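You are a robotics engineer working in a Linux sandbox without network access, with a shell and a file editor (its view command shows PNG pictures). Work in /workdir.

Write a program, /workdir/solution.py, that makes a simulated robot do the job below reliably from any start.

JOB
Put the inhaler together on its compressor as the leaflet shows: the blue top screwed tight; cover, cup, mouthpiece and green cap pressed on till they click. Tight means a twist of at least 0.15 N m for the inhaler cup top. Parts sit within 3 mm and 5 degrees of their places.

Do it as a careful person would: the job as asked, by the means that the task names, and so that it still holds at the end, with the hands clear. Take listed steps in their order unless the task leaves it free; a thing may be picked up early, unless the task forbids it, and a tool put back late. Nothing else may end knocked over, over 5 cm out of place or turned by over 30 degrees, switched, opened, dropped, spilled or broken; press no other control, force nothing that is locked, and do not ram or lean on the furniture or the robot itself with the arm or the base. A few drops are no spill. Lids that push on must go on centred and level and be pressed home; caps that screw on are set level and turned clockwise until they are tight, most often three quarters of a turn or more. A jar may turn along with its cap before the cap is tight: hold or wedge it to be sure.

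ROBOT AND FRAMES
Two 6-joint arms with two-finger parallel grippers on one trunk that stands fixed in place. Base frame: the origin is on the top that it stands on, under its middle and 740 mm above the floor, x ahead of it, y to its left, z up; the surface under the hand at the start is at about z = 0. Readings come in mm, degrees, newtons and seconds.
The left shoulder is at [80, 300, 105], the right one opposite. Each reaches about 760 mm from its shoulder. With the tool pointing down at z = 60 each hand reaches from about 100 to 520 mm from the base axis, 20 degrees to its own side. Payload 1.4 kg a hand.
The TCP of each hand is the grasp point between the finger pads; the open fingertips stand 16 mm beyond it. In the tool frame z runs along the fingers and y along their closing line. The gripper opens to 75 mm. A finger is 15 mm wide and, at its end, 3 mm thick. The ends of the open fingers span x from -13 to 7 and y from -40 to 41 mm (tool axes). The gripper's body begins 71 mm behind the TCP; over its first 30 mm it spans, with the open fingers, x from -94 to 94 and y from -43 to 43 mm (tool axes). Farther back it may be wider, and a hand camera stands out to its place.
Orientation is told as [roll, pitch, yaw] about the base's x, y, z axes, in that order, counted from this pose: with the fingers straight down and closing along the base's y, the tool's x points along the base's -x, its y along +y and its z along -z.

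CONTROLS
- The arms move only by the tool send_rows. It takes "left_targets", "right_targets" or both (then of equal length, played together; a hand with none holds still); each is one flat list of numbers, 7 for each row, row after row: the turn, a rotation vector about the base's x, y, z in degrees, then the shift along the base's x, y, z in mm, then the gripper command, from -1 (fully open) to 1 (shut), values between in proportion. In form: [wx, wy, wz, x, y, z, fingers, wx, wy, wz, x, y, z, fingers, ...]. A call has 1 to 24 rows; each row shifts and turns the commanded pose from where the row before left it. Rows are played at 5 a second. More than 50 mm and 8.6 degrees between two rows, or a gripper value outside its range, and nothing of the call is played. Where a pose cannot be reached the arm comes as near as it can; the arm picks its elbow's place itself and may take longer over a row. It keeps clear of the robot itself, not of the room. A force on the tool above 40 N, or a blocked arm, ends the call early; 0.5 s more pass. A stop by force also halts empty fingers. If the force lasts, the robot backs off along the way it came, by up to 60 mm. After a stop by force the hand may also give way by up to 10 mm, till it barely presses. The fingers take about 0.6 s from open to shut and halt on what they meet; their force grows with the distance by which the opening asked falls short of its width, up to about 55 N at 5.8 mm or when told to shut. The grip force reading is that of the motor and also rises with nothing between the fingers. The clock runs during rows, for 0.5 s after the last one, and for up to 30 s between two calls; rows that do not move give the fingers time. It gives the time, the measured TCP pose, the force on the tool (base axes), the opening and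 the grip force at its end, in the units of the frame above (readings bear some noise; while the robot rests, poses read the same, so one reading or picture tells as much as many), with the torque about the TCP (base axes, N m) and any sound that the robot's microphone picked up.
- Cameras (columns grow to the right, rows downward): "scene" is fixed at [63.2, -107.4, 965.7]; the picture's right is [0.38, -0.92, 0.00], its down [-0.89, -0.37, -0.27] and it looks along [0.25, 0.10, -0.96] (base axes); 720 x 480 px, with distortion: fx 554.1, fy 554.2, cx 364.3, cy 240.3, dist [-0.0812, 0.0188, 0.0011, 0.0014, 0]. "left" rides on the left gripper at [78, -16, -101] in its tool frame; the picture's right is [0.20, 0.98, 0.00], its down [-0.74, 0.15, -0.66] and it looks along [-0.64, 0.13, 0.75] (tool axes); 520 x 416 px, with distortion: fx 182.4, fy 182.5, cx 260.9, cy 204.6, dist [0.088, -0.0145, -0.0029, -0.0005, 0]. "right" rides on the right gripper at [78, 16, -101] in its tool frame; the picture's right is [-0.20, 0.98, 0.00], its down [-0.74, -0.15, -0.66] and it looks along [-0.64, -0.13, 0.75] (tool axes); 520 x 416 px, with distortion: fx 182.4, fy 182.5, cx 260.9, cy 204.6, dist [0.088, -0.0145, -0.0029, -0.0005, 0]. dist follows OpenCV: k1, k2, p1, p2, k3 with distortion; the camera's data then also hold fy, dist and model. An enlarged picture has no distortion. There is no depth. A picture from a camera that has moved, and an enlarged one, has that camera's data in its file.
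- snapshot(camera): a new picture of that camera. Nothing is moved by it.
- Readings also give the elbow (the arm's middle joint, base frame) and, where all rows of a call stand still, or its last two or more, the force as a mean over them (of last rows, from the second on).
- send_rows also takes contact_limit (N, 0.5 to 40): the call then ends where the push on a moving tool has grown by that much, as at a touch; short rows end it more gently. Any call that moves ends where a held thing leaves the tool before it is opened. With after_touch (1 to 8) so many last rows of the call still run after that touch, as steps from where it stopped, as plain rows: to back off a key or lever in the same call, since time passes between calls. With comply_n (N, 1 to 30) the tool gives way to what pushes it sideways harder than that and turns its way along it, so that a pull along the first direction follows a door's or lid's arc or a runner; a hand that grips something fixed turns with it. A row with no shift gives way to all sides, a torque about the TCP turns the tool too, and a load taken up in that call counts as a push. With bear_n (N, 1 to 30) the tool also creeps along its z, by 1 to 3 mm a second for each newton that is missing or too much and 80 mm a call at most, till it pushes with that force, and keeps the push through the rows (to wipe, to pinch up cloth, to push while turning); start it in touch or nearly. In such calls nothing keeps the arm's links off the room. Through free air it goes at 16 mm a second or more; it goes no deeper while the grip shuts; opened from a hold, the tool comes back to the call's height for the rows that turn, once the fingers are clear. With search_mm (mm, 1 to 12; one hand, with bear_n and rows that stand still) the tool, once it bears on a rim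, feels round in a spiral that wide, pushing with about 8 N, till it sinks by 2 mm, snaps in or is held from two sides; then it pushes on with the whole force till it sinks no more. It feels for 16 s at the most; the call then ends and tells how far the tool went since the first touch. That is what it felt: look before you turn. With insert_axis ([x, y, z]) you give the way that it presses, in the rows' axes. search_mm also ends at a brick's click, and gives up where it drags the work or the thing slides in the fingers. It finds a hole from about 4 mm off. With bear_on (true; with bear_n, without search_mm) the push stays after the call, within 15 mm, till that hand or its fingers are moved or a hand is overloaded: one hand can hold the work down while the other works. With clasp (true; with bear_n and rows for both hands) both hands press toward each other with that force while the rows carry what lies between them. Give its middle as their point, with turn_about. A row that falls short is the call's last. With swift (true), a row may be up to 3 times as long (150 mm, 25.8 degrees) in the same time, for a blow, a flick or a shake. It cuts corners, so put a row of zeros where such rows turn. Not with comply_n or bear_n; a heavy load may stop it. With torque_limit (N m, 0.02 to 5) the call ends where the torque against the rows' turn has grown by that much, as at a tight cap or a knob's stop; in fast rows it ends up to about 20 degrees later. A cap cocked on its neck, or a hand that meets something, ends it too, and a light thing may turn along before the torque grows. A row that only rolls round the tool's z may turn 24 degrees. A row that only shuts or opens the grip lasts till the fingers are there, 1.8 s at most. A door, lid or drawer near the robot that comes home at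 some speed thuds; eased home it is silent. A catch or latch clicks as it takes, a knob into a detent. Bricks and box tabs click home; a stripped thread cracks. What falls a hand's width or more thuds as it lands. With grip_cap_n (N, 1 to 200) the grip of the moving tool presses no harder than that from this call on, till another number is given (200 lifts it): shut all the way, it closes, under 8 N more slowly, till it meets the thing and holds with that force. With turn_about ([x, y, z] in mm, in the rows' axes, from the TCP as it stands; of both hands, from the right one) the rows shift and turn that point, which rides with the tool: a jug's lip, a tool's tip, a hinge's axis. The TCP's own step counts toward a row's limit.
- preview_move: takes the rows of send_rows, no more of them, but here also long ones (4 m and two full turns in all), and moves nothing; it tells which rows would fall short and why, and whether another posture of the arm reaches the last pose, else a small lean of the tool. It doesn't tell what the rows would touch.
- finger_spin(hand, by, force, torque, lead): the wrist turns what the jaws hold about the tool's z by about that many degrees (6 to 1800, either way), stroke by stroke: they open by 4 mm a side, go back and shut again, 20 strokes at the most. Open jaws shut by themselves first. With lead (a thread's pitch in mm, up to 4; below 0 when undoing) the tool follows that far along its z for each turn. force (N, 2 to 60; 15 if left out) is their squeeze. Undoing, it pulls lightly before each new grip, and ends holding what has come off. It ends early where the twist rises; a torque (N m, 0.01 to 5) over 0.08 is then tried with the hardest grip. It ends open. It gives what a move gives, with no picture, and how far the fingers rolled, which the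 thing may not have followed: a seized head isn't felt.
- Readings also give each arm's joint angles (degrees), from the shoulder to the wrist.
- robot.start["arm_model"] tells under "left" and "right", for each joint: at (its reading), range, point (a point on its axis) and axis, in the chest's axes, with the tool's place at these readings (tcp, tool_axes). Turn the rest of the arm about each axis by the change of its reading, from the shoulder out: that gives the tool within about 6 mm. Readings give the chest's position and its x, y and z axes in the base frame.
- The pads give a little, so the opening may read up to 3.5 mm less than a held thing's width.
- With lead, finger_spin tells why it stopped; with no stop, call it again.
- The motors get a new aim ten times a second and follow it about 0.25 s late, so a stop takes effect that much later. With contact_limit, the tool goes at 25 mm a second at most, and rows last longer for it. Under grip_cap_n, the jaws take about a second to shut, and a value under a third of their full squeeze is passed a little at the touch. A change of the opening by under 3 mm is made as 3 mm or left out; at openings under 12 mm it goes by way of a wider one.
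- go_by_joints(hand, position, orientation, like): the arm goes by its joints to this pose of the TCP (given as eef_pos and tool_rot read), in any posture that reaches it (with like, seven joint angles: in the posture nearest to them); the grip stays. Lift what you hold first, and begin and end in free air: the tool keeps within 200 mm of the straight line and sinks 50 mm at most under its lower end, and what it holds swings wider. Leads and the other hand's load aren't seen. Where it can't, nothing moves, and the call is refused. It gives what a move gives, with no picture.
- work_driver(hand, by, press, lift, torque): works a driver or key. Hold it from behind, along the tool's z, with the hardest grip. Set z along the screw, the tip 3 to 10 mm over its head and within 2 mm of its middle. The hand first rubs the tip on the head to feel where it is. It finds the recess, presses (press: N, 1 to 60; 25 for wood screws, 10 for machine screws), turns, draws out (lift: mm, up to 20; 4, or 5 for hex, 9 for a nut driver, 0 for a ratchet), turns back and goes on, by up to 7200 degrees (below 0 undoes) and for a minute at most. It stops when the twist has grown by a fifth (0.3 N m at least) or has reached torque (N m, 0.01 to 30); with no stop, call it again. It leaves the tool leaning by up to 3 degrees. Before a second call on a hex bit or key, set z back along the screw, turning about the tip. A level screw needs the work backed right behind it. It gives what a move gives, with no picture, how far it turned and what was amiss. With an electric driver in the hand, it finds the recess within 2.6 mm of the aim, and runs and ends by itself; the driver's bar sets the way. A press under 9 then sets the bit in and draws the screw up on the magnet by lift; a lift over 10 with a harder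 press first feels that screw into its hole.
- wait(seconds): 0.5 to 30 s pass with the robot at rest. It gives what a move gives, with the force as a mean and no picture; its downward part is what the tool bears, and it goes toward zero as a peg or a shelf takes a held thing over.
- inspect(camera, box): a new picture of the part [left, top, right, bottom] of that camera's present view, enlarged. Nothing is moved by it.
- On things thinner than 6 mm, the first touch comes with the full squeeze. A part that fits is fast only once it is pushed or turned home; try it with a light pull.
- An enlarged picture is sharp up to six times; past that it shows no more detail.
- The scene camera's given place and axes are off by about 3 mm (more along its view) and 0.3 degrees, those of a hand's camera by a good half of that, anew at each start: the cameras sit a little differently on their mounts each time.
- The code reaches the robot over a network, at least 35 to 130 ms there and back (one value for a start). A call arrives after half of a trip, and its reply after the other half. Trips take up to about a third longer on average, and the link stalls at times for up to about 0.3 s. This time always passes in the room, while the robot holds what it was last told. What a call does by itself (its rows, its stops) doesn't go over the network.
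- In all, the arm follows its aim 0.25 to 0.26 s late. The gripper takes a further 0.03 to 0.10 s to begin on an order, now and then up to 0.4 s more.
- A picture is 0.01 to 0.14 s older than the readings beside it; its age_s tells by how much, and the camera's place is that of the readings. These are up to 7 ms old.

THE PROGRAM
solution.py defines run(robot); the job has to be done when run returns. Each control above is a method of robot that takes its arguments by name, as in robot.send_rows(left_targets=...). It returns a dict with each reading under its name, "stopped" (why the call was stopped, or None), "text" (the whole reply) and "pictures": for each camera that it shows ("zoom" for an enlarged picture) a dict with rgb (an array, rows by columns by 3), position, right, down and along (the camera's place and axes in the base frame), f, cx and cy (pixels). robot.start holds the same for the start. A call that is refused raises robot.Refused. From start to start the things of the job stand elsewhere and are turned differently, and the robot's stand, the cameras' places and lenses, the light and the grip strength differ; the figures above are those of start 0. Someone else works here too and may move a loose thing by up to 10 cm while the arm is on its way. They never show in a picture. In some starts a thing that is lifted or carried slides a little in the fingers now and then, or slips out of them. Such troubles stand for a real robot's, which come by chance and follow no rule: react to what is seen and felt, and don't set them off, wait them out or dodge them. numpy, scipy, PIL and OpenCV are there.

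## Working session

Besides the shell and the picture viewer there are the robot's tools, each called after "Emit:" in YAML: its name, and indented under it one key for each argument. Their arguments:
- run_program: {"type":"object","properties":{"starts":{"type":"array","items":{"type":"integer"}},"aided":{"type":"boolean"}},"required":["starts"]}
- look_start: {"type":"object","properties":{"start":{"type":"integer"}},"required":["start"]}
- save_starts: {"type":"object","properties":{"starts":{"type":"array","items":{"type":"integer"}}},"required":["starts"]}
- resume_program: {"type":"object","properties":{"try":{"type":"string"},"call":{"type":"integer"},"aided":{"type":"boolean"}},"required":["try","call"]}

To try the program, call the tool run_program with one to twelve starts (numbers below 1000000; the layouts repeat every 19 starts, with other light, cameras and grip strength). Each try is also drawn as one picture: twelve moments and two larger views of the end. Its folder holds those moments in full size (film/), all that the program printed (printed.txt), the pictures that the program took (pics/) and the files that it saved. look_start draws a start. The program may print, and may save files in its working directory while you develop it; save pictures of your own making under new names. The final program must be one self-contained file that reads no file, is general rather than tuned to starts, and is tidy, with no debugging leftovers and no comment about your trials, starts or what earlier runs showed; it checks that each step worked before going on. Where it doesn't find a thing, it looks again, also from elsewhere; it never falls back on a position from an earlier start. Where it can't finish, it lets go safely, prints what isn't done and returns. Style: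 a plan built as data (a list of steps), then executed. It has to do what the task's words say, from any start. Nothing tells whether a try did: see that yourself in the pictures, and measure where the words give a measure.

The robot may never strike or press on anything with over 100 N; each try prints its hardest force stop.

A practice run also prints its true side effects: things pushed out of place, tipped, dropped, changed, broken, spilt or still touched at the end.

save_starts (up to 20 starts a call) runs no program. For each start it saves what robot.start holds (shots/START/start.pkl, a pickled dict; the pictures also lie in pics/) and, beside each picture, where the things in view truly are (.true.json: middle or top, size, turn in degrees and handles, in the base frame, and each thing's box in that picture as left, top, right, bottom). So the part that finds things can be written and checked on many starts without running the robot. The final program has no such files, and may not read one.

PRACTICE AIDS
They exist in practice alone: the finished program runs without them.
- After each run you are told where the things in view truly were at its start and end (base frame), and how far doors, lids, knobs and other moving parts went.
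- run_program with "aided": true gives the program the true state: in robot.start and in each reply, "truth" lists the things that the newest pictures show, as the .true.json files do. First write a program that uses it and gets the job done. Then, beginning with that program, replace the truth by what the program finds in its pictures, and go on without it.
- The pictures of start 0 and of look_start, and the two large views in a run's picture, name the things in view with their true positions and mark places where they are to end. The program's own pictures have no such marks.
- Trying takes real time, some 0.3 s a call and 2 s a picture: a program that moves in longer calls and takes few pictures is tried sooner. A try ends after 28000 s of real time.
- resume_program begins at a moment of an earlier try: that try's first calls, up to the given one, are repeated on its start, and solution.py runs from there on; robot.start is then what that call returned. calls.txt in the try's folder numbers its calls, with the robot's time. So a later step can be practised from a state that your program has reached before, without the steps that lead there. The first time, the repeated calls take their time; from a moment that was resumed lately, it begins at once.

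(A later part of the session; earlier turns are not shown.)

```bash
cd /workdir && cat src/debug.py && cat tools/fake.py
```

```text
# ================================================================ development only
import pickle, time, traceback
np.set_printoptions(precision=1, suppress=True, linewidth=200)
LOG = open('log.txt', 'w'); T0 = time.time(); STATE = dict(n=0, tag='', truth={}, fits=[], rig=None)
KEY={'compressor':'compr','filter':'felt','cover':'cover','cup':'medic','cone':'cone','top':'cup top','mouthpiece':'mouth','cap':'valve','board':'board','leaflet':'leaflet'}
def log(*a):
    print(f"[{STATE['rig'].readings['t'] if STATE['rig'] else 0:6.1f}]", *a, file=LOG, flush=True)
def true_of(name):
    for k, o in STATE['truth'].items():
        if KEY[name] in k: return f"{name} true {o['centre']} yaw {o['yaw']} tilt {o['tilt']} z {o['foot_top_z']}"
_call = Rig.call
def call(self, control, **kw):
    STATE['rig'] = self
    r = _call(self, control, **kw)
    STATE['text'] = r['text'] if control == 'send_rows' else STATE.get('text')
    for o in r.get('truth') or (): STATE['truth'][o['name']] = o
    if r.get('heard') or r.get('stopped'):
        log('   >>', control, r.get('stopped'), r.get('heard'))
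    return r
Rig.call = call
def overlay(view, things, name, text=''):
    sc = 1.0 if view.f[0] > 400 else 1.5
    im = cv2.resize(view.rgb[..., ::-1], None, fx=sc, fy=sc, interpolation=cv2.INTER_CUBIC).copy()
    for shape, T in things:
        e = visible_edges(view, shape, T, [(s, P) for s, P in things if s is not shape])
        for p, k in zip((view.project(e[:, :3]) + 0.5) * sc - 0.5, e[:, 9]):
            cv2.circle(im, tuple(np.round(p * 16).astype(int)), 14, [(0,0,255),(0,255,0),(255,0,255),(0,255,255)][int(k)], -1, cv2.LINE_AA, 4)
    if view.eye[2] < 400: im = im[::-1, ::-1].copy()
    STATE['n'] += 1
    for col, th in (((0,0,0),3), ((255,255,255),1)): cv2.putText(im, f"{STATE['n']} {name} {text}", (3, 18), 0, .6, col, th, cv2.LINE_AA)
    cv2.imwrite(f"ov{STATE['n']:03d}.jpg", im)
    return f"ov{STATE['n']:03d}"
def hook(owner, name, after):
    f = owner[name] if isinstance(owner, dict) else getattr(owner, name)
    def g(*a, **k):
        t = time.time(); r = f(*a, **k); after(r, time.time() - t, *a, **k); return r
    if isinstance(owner, dict): owner[name] = g
    else: setattr(owner, name, g)
_view = Eyes.view
def view_(self, *a, **k):
    STATE['view'] = v = _view(self, *a, **k); return v
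Eyes.view = view_
def tilt(T): return angle(T[:3, 2], UP)
def a_rec(r, dt, view, world, name, spot, *a, **k):
    if r.T is None: return log(' recognise', name, 'nothing')
    log(' recognise', name, f'{r.score:.2f}', apply(r.T, PARTS[name].shape.centre), f'tilt {tilt(r.T):.0f} dir {bearing(r.T[:3,2]):.0f} {dt:.1f}s', overlay(view, [(SHAPES[name], r.T)], name, f'{r.score:.2f}'), true_of(name) or '')
hook(globals(), 'recognise', a_rec)
_fit = fit
def fit(items, *a, **k):
    r = _fit(items, *a, **k); STATE['prev'] = STATE.get('fit', (r,))[0]; STATE['fit'] = (r, items); return r
def fit_pics(tag):
    r, items = STATE['fit']; views = []
    for it in items:
        if not any(it[0] is v for v in views): views.append(it[0])
    return ' '.join(overlay(v, [(s, r.move @ T) for w, s, T, _ in items if w is v], tag, f'{r.support:.2f}') for v in views)
def a_cor(ok, dt, self, arm, items, others, pivot, noise, enough=0, sign=-1):
    res = STATE['fit'][0]; tag = 'above' if sign > 0 else 'wide' if noise[0] > 1 else 'close'
    log(' ', tag, arm.hand[0], 'ok' if ok else 'FAIL', f'sup {res.support:.2f} n {res.count:.0f}', apply(res.move, pivot) - pivot, turn_of(res.move[:3, :3]), 'err', arm.error, fit_pics(tag))
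hook(Eyes, 'correct', a_cor)
def a_grip(r, dt, self, arm, view=None):
    res, items = STATE['fit']; T = items[0][2]; R = arm.tool[:3, :3]; sups = f"{STATE['prev'].support:.2f}/"
    res = res._replace(move=arm.tool @ arm.held.grip @ inv(T)); STATE['fit'] = res, items
    log('  grip', arm.held.name, f'sup {sups}{res.support:.2f} n {res.count:.0f}', (apply(res.move, T[:3, 3]) - T[:3, 3]) @ R, turn_of(res.move[:3, :3]) @ R, 'op', arm.read('opening'), arm.read('finger_force'), fit_pics('grip') if view is None or res.support < .4 else '')
hook(Eyes, 'check_grip', a_grip)
def a_plan(m, dt, world, arms, name, **k):
    G = HOLDS(name).tools[m.hold[0], 0]
    log('plan', name, m.arm.hand, 'final' if m.final else f'via {m.goal[:3,3]} tilt {tilt(m.goal):.0f}', f'w {m.width} alpha {math.degrees(math.atan2(G[0,2], -G[2,2])):.0f} h {G[2,3]:.0f} q', m.arm.joints_at(m.pick).round().astype(int), m.arm.joints_at(m.goal @ inv(m.start) @ m.pick).round().astype(int), f'{dt:.1f}s')
hook(globals(), 'plan_move', a_plan)
hook(globals(), 'route', lambda r, dt, *a, **k: log(' route', len(r), f'{dt:.1f}s') if dt > 2 else None)
def true_centre(name):
    return next((o for k, o in STATE['truth'].items() if KEY[name] in k), None)
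def snapshot_of(eyes, arm, tag):
    return dict(tag=tag, hand=arm.hand, name=arm.held.name, grip=arm.held.grip, tool=arm.tool, mount=eyes.mounts[arm.hand], opening=arm.read('opening'), cast=eyes.casts[arm.hand], pics=list(STATE['pics'][-(2 if tag == 'seat' else 1):]), places=dict(eyes.world.places), fitted=list(eyes.world.fitted), part=true_centre(arm.held.name), comp=true_centre('compressor'))
STATE['pics'] = []; DUMP = []
_picture = Rig.picture
def picture(self, camera, box=None):
    p = _picture(self, camera, box)
    if camera != 'scene': STATE['pics'] = STATE['pics'][-1:] + [p]
    return p
Rig.picture = picture
def a_seat(_, dt, self, arm, name):
    h = arm.tool @ arm.held.grip; seat = self.world.seat(name); err = ''
    o, c = true_centre(name), true_centre('compressor')
    if o and c:
        pts = PARTS[name].points; mid = (pts.min(0) + pts.max(0)) / 2
        true_seat = apply(pose(spin(2, c['yaw']), (*c['centre'][:2], 0)), PARTS[name].seat[:3, 3])
        e = apply(h, mid) - seat[:3, 3] - (np.array(o['centre']) - true_seat)
        ahead = unit((seat[:3, 3] - apply(arm.tool, self.mounts[arm.hand][:3, 3])) * (1, 1, 0))
        err = f"ERR {e @ ahead:.1f} {e @ np.cross(UP, ahead):.1f} {e[2]:.1f} truetilt {o['tilt']}"
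    log('seat', name, 'miss', h[:3, 3] - seat[:3, 3], f'tilt {angle(h[:3,2], seat[:3,2]):.1f}', f'yaw {wrap(bearing(h[:3,0]) - bearing(seat[:3,0])):.1f}' if name == 'mouthpiece' else '', err)
    STATE['last_seat'] = snapshot_of(self, arm, 'seat')
def dump(x):
    if STATE['truth']:
        with open('dump.pkl', 'ab') as f: pickle.dump(x, f)
hook(Job, 'line_up', lambda *a: dump(STATE['last_seat']))
hook(Job, 'take', lambda m, dt, self, name: dump(snapshot_of(self.eyes, m.arm, 'take')))
def a_trim(_, dt, self, point, goal, within):
    if not self.held: log('  atpick', self.tool[:3, 3] - goal, 'F', np.array(self.read('contact_force')))
hook(Arm, 'trim', a_trim)
_ch = Arm.check_hold
def ch(self):
    held = self.held
    try: _ch(self)
    except Setback:
        v = STATE['job'].eyes.view(self.hand, around(self.tool[:3, 3], 35))
        log('  lost', held.name, 'op', self.read('opening'), 'want', held.width, overlay(v, [(SHAPES[held.name], self.tool @ held.grip)], 'lost'), true_of(held.name)); raise
Arm.check_hold = ch
hook(Eyes, 'sight_seat', a_seat)
def a_onseat(r, dt, self, view, name):
    seat = self.world.seat(name)
    if r.T is None: return log('onseat', name, 'none', overlay(view, [(SHAPES[name], seat)], 'onseat'), true_of(name) or '')
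    log('onseat', name, f'{r.score:.2f}', r.T[:3, 3] - seat[:3, 3], f'tilt {tilt(r.T):.1f} yaw {wrap(bearing(r.T[:3,0]) - bearing(seat[:3,0])):.1f}', overlay(view, [(SHAPES[name], r.T)], 'onseat', f'{r.score:.2f}'), true_of(name) or '')
hook(Eyes, 'find_on_seat', a_onseat)
hook(Eyes, 'find_compressor', lambda r, dt, self, *a: log('compressor', *((self.world.places['compressor'][:3, 3], round(bearing(self.world.places['compressor'][:3, 0]), 1), overlay(STATE['view'], [(SHAPES['compressor'], self.world.places['compressor'])], 'comp')) if 'compressor' in self.world.places else ('none',)), true_of('compressor') or ''))
_si = Setback.__init__
def si(self, msg): _si(self, msg); log('SETBACK', msg.split('; the comm')[0], *([STATE['text'][:900].replace(chr(10), ' | ')] if 'short' in msg else []))
Setback.__init__ = si
hook(Job, 'stroke', lambda r, dt, self, arm, first, axis, sweep, **k: log('stroke', f'{7.5 * (len(r) - 1)}/{sweep}', 'off', arm.tool[:3, 3] - arm.tool_at(r[-1])[:3, 3], 'F', np.array(arm.read('contact_force')), 'Mz', arm.read('ft_torque')[2], 'op', arm.read('opening'), arm.read('finger_force')))
hook(Job, 'twist_released', lambda r, dt, self, arm, *a: log(f'  twist {r:.2f}', 'Mz after', arm.read('ft_torque')[2], 'op', arm.read('opening')))
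_play = Arm.play
def play(self, aims, *a, **k):
    _play(self, aims, *a, **k)
    import sys
    if sys._getframe(2).f_code.co_name == 'press_on' or sys._getframe(3).f_code.co_name == 'lower':
        h = self.tool @ self.held.grip
        log('  push', sys._getframe(2).f_locals.get('force', '-'), h[:3, 3] - STATE['job'].world.seat(self.held.name)[:3, 3], 'F', np.array(self.read('contact_force')), 'op', self.read('opening'))
Arm.play = play
hook(Job, '__init__', lambda r, dt, self, robot: STATE.update(job=self))
_co = Job.carry_out
def co(self, name, action):
    if name == 'filter': pickle.dump(self.world.places, open('world.pkl', 'wb'))
    _co(self, name, action); log('DONE', name, f'real {time.time() - T0:.0f}')
Job.carry_out = co
_run = run
_print = print
def print(*a, **k):
    if 'file' in k: _print(*a, **k)
    elif 'trying again' in str(a[0]): log(*a)
    else: log(*a); _print(*a)
def run(robot):
    try: _run(robot)
    except Exception: log(traceback.format_exc()); _print('CRASH', traceback.format_exc()[-150:])
TRACE = open('trace.txt', 'w')
_play2 = Arm.play
def play2(self, aims, *a, **k):
    import sys
    who = '/'.join(sys._getframe(i).f_code.co_name for i in (1, 2, 3)); q0 = self.q
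    try: _play2(self, aims, *a, **k)
    finally:
        f = lambda v: ' '.join(f'{x:6.2f}' for x in v)
        odd = [l for l in STATE['text'].split(chr(10)) if not any(l.startswith(p) for p in ('t:', 'left_', 'right_', 'chest', 'truth', 'heard'))]
        _print(f"{self.rig.readings['t']:6.1f} {self.hand[0]} {who[:28]:28s} lag {f(self.q - self.aim)} | moved {f(self.q - q0)} | slack {f(self.slack)} droop {f(self.droop)}", *odd, file=TRACE, flush=True)
Arm.play = play2
"""fake.py LAYOUT [trouble 0..1] [seed]: run solution.py's control flow on a mock robot (no real vision)."""
import sys, pickle, os, random, time
L = int(sys.argv[1]); TROUBLE = float(sys.argv[2]) if len(sys.argv) > 2 else 0; random.seed(sys.argv[-1])
src = open('/workdir/solution.py').read(); os.makedirs(f'/tmp/fake{L}', exist_ok=True); os.chdir(f'/tmp/fake{L}')
G = {'__name__': 'x'}; exec(compile(src, 'solution.py', 'exec'), G); globals().update({k: v for k, v in G.items() if k not in ('print', '__name__', 'time')})
start = pickle.load(open(f'/workdir/shots/{L}/start.pkl', 'rb')); TRUE = pickle.load(open(f'/workdir/worlds/{L}.pkl', 'rb'))
bad = lambda p=1.0: random.random() < TROUBLE * p
class Fake:
    class Refused(Exception): pass
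    def __init__(s):
        s.start = start; s.r = {k: v for k, v in start.items() if k != 'pictures'}; s.strokes = 0; s.calls = 0
        s.T = {h: pose(Rotation.from_euler('xyz', start[f'{h}_tool_rot'], degrees=True).as_matrix() @ TOOL_DOWN, start[f'{h}_eef_pos']) for h in SIDE}
        s.mount = {h: inv(s.T[h]) @ View(start['pictures'][h]).told for h in SIDE}
    def reply(s, **k):
        s.calls += 1
        for h, T in s.T.items():
            s.r[f'{h}_eef_pos'] = T[:3, 3].tolist(); s.r[f'{h}_tool_rot'] = Rotation.from_matrix(T[:3, :3] @ TOOL_DOWN).as_euler('xyz', degrees=True).tolist()
        return {**s.r, 'stopped': None, 'heard': None, 'text': '', **k}
    def go_by_joints(s, hand, position, orientation):
        s.T[hand] = pose(Rotation.from_euler('xyz', orientation, degrees=True).as_matrix() @ TOOL_DOWN, position); return s.reply()
    def send_rows(s, left_targets=None, right_targets=None, **k):
        h = 'left' if left_targets else 'right'; rows = np.reshape(left_targets or right_targets, (-1, 7)); extra = {}
        assert len(rows) <= 24 and np.abs(rows[:, 6]).max() <= 1 and np.linalg.norm(rows[:, :3], axis=1).max() < 8.6 and np.linalg.norm(rows[:, 3:6], axis=1).max() < 50, rows
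        for r in rows: s.T[h] = pose(turn(r[:3]) @ s.T[h][:3, :3], s.T[h][:3, 3] + r[3:6])
        s.r['t'] += len(rows) / 5 + .5; want = (1 - rows[-1, 6]) * 37.5
        fr = {}; f = sys._getframe()
        while f: fr.setdefault(f.f_code.co_name, f.f_locals); f = f.f_back
        if want > 1: s.r[f'{h}_opening'] = want; s.r[f'{h}_ft_torque'] = [0, 0, 0]
        elif 'grip_cap_n' in k: s.r[f'{h}_opening'] = 0 if bad(3) else fr['take']['move'].width - 1.2 if 'take' in fr else 42.4
        elif bad(.1): s.r[f'{h}_opening'] = 0; extra['stopped'] = 'the held thing left the tool'
        if 'torque_limit' in k and 'let_go' not in fr:
            s.strokes += 1; s.r[f'{h}_ft_torque'] = [0, 0, .5 * (s.strokes > 12)]
            if s.strokes > 12 and s.strokes % 2: extra['stopped'] = 'torque'
        if fr.get('press_on', {}).get('force', 0) == 12 and not bad(3) or fr.get('press', {}).get('force', 0) == 12 and not bad(3): extra['heard'] = 'snap'
        if bad(.05): extra['stopped'] = 'force'
        return s.reply(**extra)
    def snapshot(s, camera, box=None):
        p = dict(start['pictures'][camera])
        if camera in SIDE:
            T = s.T[camera] @ s.mount[camera]; p.update(right=T[:3, 0], down=T[:3, 1], along=T[:3, 2], position=T[:3, 3])
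        return {'pictures': {camera: p}, 'stopped': None}
    def inspect(s, camera, box):
        assert box[0] >= -1e-6 and box[1] >= -1e-6 and box[2] > box[0] and box[3] > box[1], box
        return s.snapshot(camera)
def ffit(items, motions, pivot, others=(), searches=2):
    return Fit(np.eye(4), 0.1 if bad() else 0.6, 100, motions.T @ motions * .2)
G['_fit' if '_fit' in G else 'fit'] = ffit
G['overlay'] = lambda *a, **k: ''
G['recognise'] = lambda view, world, name, spot, *a: Sighting(TRUE[name], .7) if name in TRUE and not bad() and np.linalg.norm((apply(TRUE[name], PARTS[name].shape.centre) - spot)[:2]) < 40 else Sighting(None, 0.0)
G['part_spots'] = lambda view, world, name, h=20: [apply(TRUE[name], PARTS[name].shape.centre)] if name in TRUE else []
G['find_board'] = lambda view: None if bad(3) else (TRUE['board'], np.eye(4))
G['compressor_guesses'] = lambda view: [TRUE['compressor']]
G['find_leaflet'] = lambda *a: TRUE['leaflet']
_ai = Arm.__init__
def ai(self, *a): _ai(self, *a); self.slack *= 0; self.droop *= 0
Arm.__init__ = ai
_lg = Job.let_go
def lg(self, arm):
    TRUE[arm.held.name] = arm.tool @ arm.held.grip; _lg(self, arm)
Job.let_go = lg
_fos = Eyes.find_on_seat
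def fos(self, view, name):
    r = _fos(self, view, name)
    return r if TRUE[name][2, 3] > DECK - 20 else Sighting(None, 0.25)
Eyes.find_on_seat = fos
t = time.time(); R = Fake(); G['run'](R); print(f"layout {L}: {R.r['t']:.0f} s, {R.calls} calls, real {time.time() - t:.0f} s")
```

```bash
cd /workdir && cat src/find.py && cat src/x3.py && cat tools/t15.py; ls runs | tail -20
```

```text
# ---------------------------------------------------------------- finding things

CELL = 2.5
TABLE_GRID = np.stack(np.meshgrid(np.arange(40.0, 620.0, CELL), np.arange(-540.0, 540.0, CELL), indexing="ij"), -1)


def from_above(view, z, things=()):
    """The picture's colours laid out on the table's grid at a height, and where it shows that grid."""
    points = np.dstack([TABLE_GRID, np.full(TABLE_GRID.shape[:2], z)])
    coarse = points[::2, ::2]
    seen = view.sees(coarse.reshape(-1, 3), things, 3.0).reshape(coarse.shape[:2])
    return view.sample(view.project(points)), np.kron(seen, np.ones((2, 2), np.float32))


def peaks(score, count, apart):
    """Value, row and column of the highest places of a map."""
    score, found = score.astype(np.float32), []
    for _ in range(count):
        _, value, _, (column, row) = cv2.minMaxLoc(score)
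        found.append((value, row, column))
        cv2.circle(score, (column, row), apart, -1e9, -1)
    return found


def best_places(layers, stencil, reach, yaws, count=1):
    """Level poses where maps agree best with a stencil, which gives each map's weights at points of its own frame."""
    n = int(reach / CELL)
    offsets = np.stack(np.meshgrid(*[np.arange(-n, n + 1) * CELL] * 2, indexing="ij"), -1)
    found = []
    for yaw in yaws:
        weights = stencil(*np.moveaxis(offsets @ spin(2, yaw)[:2, :2], -1, 0))
        score = sum(cv2.filter2D(np.float32(layer), -1, np.float32(w), borderType=cv2.BORDER_CONSTANT)
                    for layer, w in zip(layers, weights))
        found += [(value, pose(spin(2, yaw), (*TABLE_GRID[i, j], 0))) for value, i, j in peaks(score, min(count, 2), 16)]
    best = []
    for _, T in sorted(found, key=lambda f: -f[0]):
        if len(best) < count and all(np.any(np.greater(gap(T, B), (25, 25))) for B in best):
            best.append(T)
    return best


def within(x, y, half):
    return (np.abs(x) < half[0]) & (np.abs(y) < half[1])


def share(mask):
    return mask / mask.sum()


def levelled(T):
    return pose(spin(2, bearing(T[:3, 0])), T[:3, 3] * (1, 1, 0))


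def find_board(view):
    """The board's pose and the move that brings the view into agreement with its being level, or None."""
    colours, seen = from_above(view, BOARD_TOP)
    mat = (likeness(colours, MAT * (1, 1, 1.4, 1.4)) - 0.4) * seen
    T, = best_places([mat], lambda x, y: [2.0 * within(x, y, MAT_HALF) - within(x, y, MAT_HALF + 25)], 330,
                     np.arange(-110, -69, 2.0))
    rough = 1.0 if view.eye[2] > 400 else 3.0
    result = fit([(view, SHAPES["board"], T, 1.0)], motions_of(np.eye(3) * 4 * rough, np.diag([0.3, 0.3, 0.8]) * rough),
                 T[:3, 3], searches=3)
    if result.support < 0.45 or result.count < 50:
        return None
    found = result.move @ T
    return levelled(found), levelled(found) @ inv(found)


def colour_cast(view, world):
    points = apply(world.places["board"], corners(range(-240, 241, 12), range(-112, 113, 12), [BOARD_TOP]))
    colours = view.sample(view.project(points)[None])[0]
    colours = colours[view.sees(points) & (likeness(colours, MAT * (1, 1, 1.5, 1.5)) > 0.4)]
    return np.float32([0, *(np.median(colours[:, 1:], 0) - MAT[:2])]) if len(colours) > 20 else np.zeros(3, np.float32)


def compressor_guesses(view):
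    def stencil(x, y):
        disc = np.hypot(x - SPIGOT, y) < 21
        return [share(within(x, y, (78, 48)) & ~disc) - 0.4 * share(within(x, y, (102, 72)) & ~within(x, y, (86, 56))),
                0.6 * share(disc) - 0.6 * share((np.hypot(x - SPIGOT, y) < 36) & ~disc)]

    colours, seen = from_above(view, DECK)
    return best_places([likeness(colours, WHITE) * seen, likeness(colours, PALE_BLUE) * seen], stencil, 126,
                       range(0, 360, 8), 6)


def assembly_items(views, world, T):
    """What to fit for the compressor at T with the parts that are on it."""
    members = [("compressor", T, 1.0)] + [(name, T @ PARTS[name].seat, 0.2 if SHAPES[name].clear else 0.6)
                                          for name in world.fitted if name not in ("filter", "cone")]
    return [(view, SHAPES[name], P, weight) for view in views for name, P, weight in members]


def find_leaflet(view, world):
    """The pose of the leaflet's lower edge: where the table's colour gives way to white behind the board."""
    colours, seen = from_above(view, 1.0, world.things(skip=("board", "leaflet")))
    behind = apply(inv(world.places["board"]), np.dstack([TABLE_GRID, 0 * seen]))[..., 1] - BOARD_HALF[1]
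    white = (likeness(colours, WHITE * (1, 1, 1.3, 1.3)) - 0.4) * seen * (behind > 4)
    return best_places([white], lambda x, y: [np.sign(y) * within(x, y, (210, 20))], 225, np.arange(-104, -75, 1.5))[0]


def part_spots(view, world, name, height=20.0, count=3):
    """Places on the table, or on the compressor, that look most like a part by colour and size."""
    part = PARTS[name]
    colours, seen = from_above(view, height, world.things(skip=("board", "peg", name)))
    if height > DECK:
        seen *= world.room(np.dstack([TABLE_GRID, 0 * seen + DECK - 3]), skip=(name,)) < 8
    alike = np.float32(likeness(colours, part.shape.colour) * seen)
    size = min(band[0] for band in part.bands) / CELL
    near, far = (cv2.GaussianBlur(alike, (0, 0), size * k) for k in (0.6, 3.0))
    return [np.array([*TABLE_GRID[i, j], height]) for value, i, j in peaks(near - far, count, 16) if value > 0.12]


def silhouette(view, shape, T, scale, size):
    mask = np.zeros(size, np.uint8)
    for piece in shape.pieces:
        outline = cv2.convexHull(np.float32((view.project(apply(T, piece)) + 0.5) * scale - 0.5))
        cv2.fillConvexPoly(mask, np.rint(outline * 8).astype(np.int32), 1, shift=3)
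    return mask


def fit_resting(view, world, name, T, loose=2.0):
    """Fit a part that lies on the table or the board. Across the board's edge it may lean."""
    part = PARTS[name]
    middle = apply(T, part.shape.centre)
    inside = world.inside_board(apply(T, part.points))
    astride = inside.min() < 2 and inside.max() > -2 or middle[2] > DECK
    upright = abs(T[2, 2]) > 0.7
    turns = list(np.eye(3)[:2] * (7.0 if astride else 0.7))
    if not (upright and part.round):
        turns += [UP * 2.5 * loose] + ([] if part.round or upright else [T[:3, 2] * 3.0])
    motions = motions_of(np.diag([loose, loose, 2.5 if astride else 1.0]), turns)
    return fit([(view, part.shape, T, 1.0)], motions, middle, world.things(skip=(name,)))


Sighting = namedtuple("Sighting", "T score")


def recognise(view, world, name, spot, guesses=(), reach=30.0):
    """Try a part near a spot in all the ways it can rest; the best of them, with a score from 0 to 1."""
    part = PARTS[name]
    scale = min(1.0, np.linalg.norm(spot - view.eye) / view.f[0] / 0.9)
    alike = cv2.resize(np.float32(likeness(view.features, part.shape.colour)), None, fx=scale, fy=scale,
                       interpolation=cv2.INTER_AREA)
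    pixels = (np.indices(alike.shape)[::-1].reshape(2, -1).T + 0.5) / scale - 0.5
    on_level = view.on_level(pixels, spot[2])
    seen = view.sees(on_level, world.things(skip=(name, "board", "peg"))).reshape(alike.shape)
    alike = np.where(seen, alike, np.float32(0.3))
    allowed = (np.linalg.norm(on_level - spot, axis=1) < reach).reshape(alike.shape)

    def stencil(T):
        inner = silhouette(view, part.shape, T, scale, alike.shape)
        band = cv2.dilate(inner, np.ones((9, 9), np.uint8)) - inner
        return np.float32(inner / max(inner.sum(), 1) - 0.7 * band / max(band.sum(), 1))

    starts = [(T, 1.0) for T in guesses]
    for R, height, likely in part.rests:
        tries = []
        for yaw in range(0, 360, 360 if part.round and abs(R[2, 2]) > 0.99 else 12):
            T = pose(spin(2, yaw) @ R, UP * (height + world.level(spot)))
            T = shifted(T, (spot - apply(T, part.shape.centre)) * (1, 1, 0))
            middle = apply(T, part.shape.centre)
            weights = stencil(T)
            anchor = np.rint((view.project(middle) + 0.5) * scale - 0.5).astype(int)
            x, y, w, h = cv2.boundingRect(np.uint8(weights != 0))
            if not (x <= anchor[0] < x + w and y <= anchor[1] < y + h):
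                continue
            score = cv2.filter2D(alike, -1, weights[y:y + h, x:x + w], anchor=tuple((anchor - (x, y)).tolist()))
            value, row, column = peaks(np.where(allowed, score, -1), 1, 1)[0]
            uv = view.project(middle) + ((column, row) - anchor) / scale
            lift = world.level(view.on_level(uv, middle[2])) - world.level(spot)
            tries.append((value, shifted(T, view.on_level(uv, middle[2] + lift) - middle)))
        kept = []
        for _, T in sorted(tries, key=lambda t: -t[0]):
            if len(kept) < (4 if part.shape.clear else 2) and all(gap(T, K)[1] > 30 for K in kept):
                kept.append(T)
        starts += [(T, likely) for T in kept]
        if kept and R[2, 2] > 0.99 and abs(world.inside_board(kept[0][:3, 3])) < part.shape.radius:
            starts.append((turned(kept[0], np.cross(UP, world.off_board(spot)) * 16, apply(kept[0], part.shape.centre)), likely))
    best = Sighting(None, 0.0)
    for T, likely in starts:
        result = fit_resting(view, world, name, T)
        T = result.move @ T
        points = apply(T, part.points)
        shown = view.sees(points, world.things(skip=(name, "board", "peg"))).mean()
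        score = 0.7 * result.support + 0.4 * np.sum(alike * stencil(T)) - 0.08 * (1 - likely)
        score *= min(1.0, 0.3 + shown)
        if score > best.score:
            best = Sighting(T, score)
    return best

np.set_printoptions(precision=2, suppress=True, linewidth=200)
def run(robot):
    job = Job(robot); job.get_ready()
    out = open('log.txt', 'w'); rng = np.random.default_rng(0)
    def L(*a): print(*a, file=out, flush=True)
    point = np.array([0, 0, 20.0])
    for arm in job.arms:
        for q0 in ([-45, 28, 80, 58, 110, -100], [-55, 8, 96, 62, 65, -54], [-45, -2, 125, -10, 98, 7], [-55, 12, 118, 55, 30, 86]):
            q0 = np.array(q0, float)
            arm.go([q0 - (0, 10, 5, 0, 0, 0)], pace=1.4)
            for trim in ('kick', 'pulse', 'integral'):
              for down in ('line', 'J2'):
                arm.go([q0 - (0.9, 3, 1, 0, 0, 0)], pace=1.4); arm.go([q0], pace=0.7)
                goal = apply(arm.tool_at(q0), point) + rng.normal(size=3)
                def miss(): return (goal - apply(arm.tool, point))[:2]
                boost = np.zeros(6); n = 0; first = miss()
                for n in range(8):
                    if np.linalg.norm(miss()) < 0.45: break
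                    q = arm.q; rates = joint_rates(arm.hand, q, apply(arm.told, point))[:, :3]
                    weight = np.array([0, 0, 0.35, 1, 1, 0]); A = rates[:, :2].T * weight
                    step = A.T @ np.linalg.solve(A @ A.T + 0.05 * np.eye(2), miss()) * weight
                    way = np.sign(step) * (np.abs(step) * np.linalg.norm(rates[:, :2], axis=1) > 0.25)
                    base = q + step * np.abs(way) - arm.droop
                    if trim == 'kick': arm.play(base + np.outer([1.7, 0.5, 0.3, 0.3], way * (arm.slack + boost)))
                    if trim == 'pulse': arm.play(base + np.outer([1.0, 1.0, 1.0, 0.3, 0.3], way * (arm.slack + boost)))
                    if trim == 'integral':
                        lag = (arm.aim + arm.droop - q) * way
                        arm.play([np.where(way, base + way * np.maximum(lag, 0.8 * arm.slack), arm.aim)] * 3)
                    boost += np.abs(way) * np.clip(0.6 * (step - (arm.q - q)) * way, -0.15, 0.2) * (1.0 if trim == 'pulse' else 0.8)
                m = miss(); before = apply(arm.tool, point); qb = arm.q
                rates = joint_rates(arm.hand, qb, before)[:, :3]
                if down == 'line':
                    arm.follow(arm.line(shifted(arm.tool, -UP * 7)), pace=0.3); want = -UP * 7
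                else:
                    step = np.eye(6)[1] * 7.0 / -rates[1, 2]; want = step @ rates; base = qb - arm.droop + np.eye(6)[1] * arm.slack
                    arm.play(np.vstack([np.linspace(base, base + step, 6), base + step, base + step]))
                L(trim, down, n, first, m, apply(arm.tool, point) - before - want, arm.q - qb, before)
        arm.go([q0 - (0, 10, 5, 0, 0, 0)], pace=1.4)
        arm.go([job.parkings(arm)[0]], pace=1.4)
__name__='x'
exec(open('tools/t13.py').read())
for s in map(int,sys.argv[2:]):
    W=World(); W.places.update(pickle.load(open(f'worlds/{s}.pkl','rb'))); rig=fake_rig(s); arms=list(rig.arms.values())
    for n in PARTS:
        for k in range(4 if n in W.places and (n[:3] in sys.argv[1] or sys.argv[1]=='all') else 0):
            t=time.time()
            try: m=plan_move(W,arms,n)
            except Setback as e: print(s,e); break
            G=inv(m.start)@m.pick
            print(s,n[:5],m.arm.hand[0],'final' if m.final else f'via t{angle(m.goal[:3,2],UP):.0f}',f'w{m.width:.0f} a{angle(G[:3,2],-UP):.0f} h{G[2,3]:.0f}',*m.arm.joints_at(m.pick).round().astype(int),'|',*m.arm.joints_at(m.goal@inv(m.start)@m.pick).round().astype(int),f'{time.time()-t:.0f}s')
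            W.put(n,m.goal)
            if m.final: break
        W.fitted.append(n); W.put(n,W.seat(n))
017_start23
017_start24
017_start26
017_start27
017_start28
017_start38
018_start21
018_start22
018_start23
018_start24
018_start26
018_start27
018_start28
018_start38
019_start22
019_start28
020_start22
020_start28
021_start22
021_start28
```

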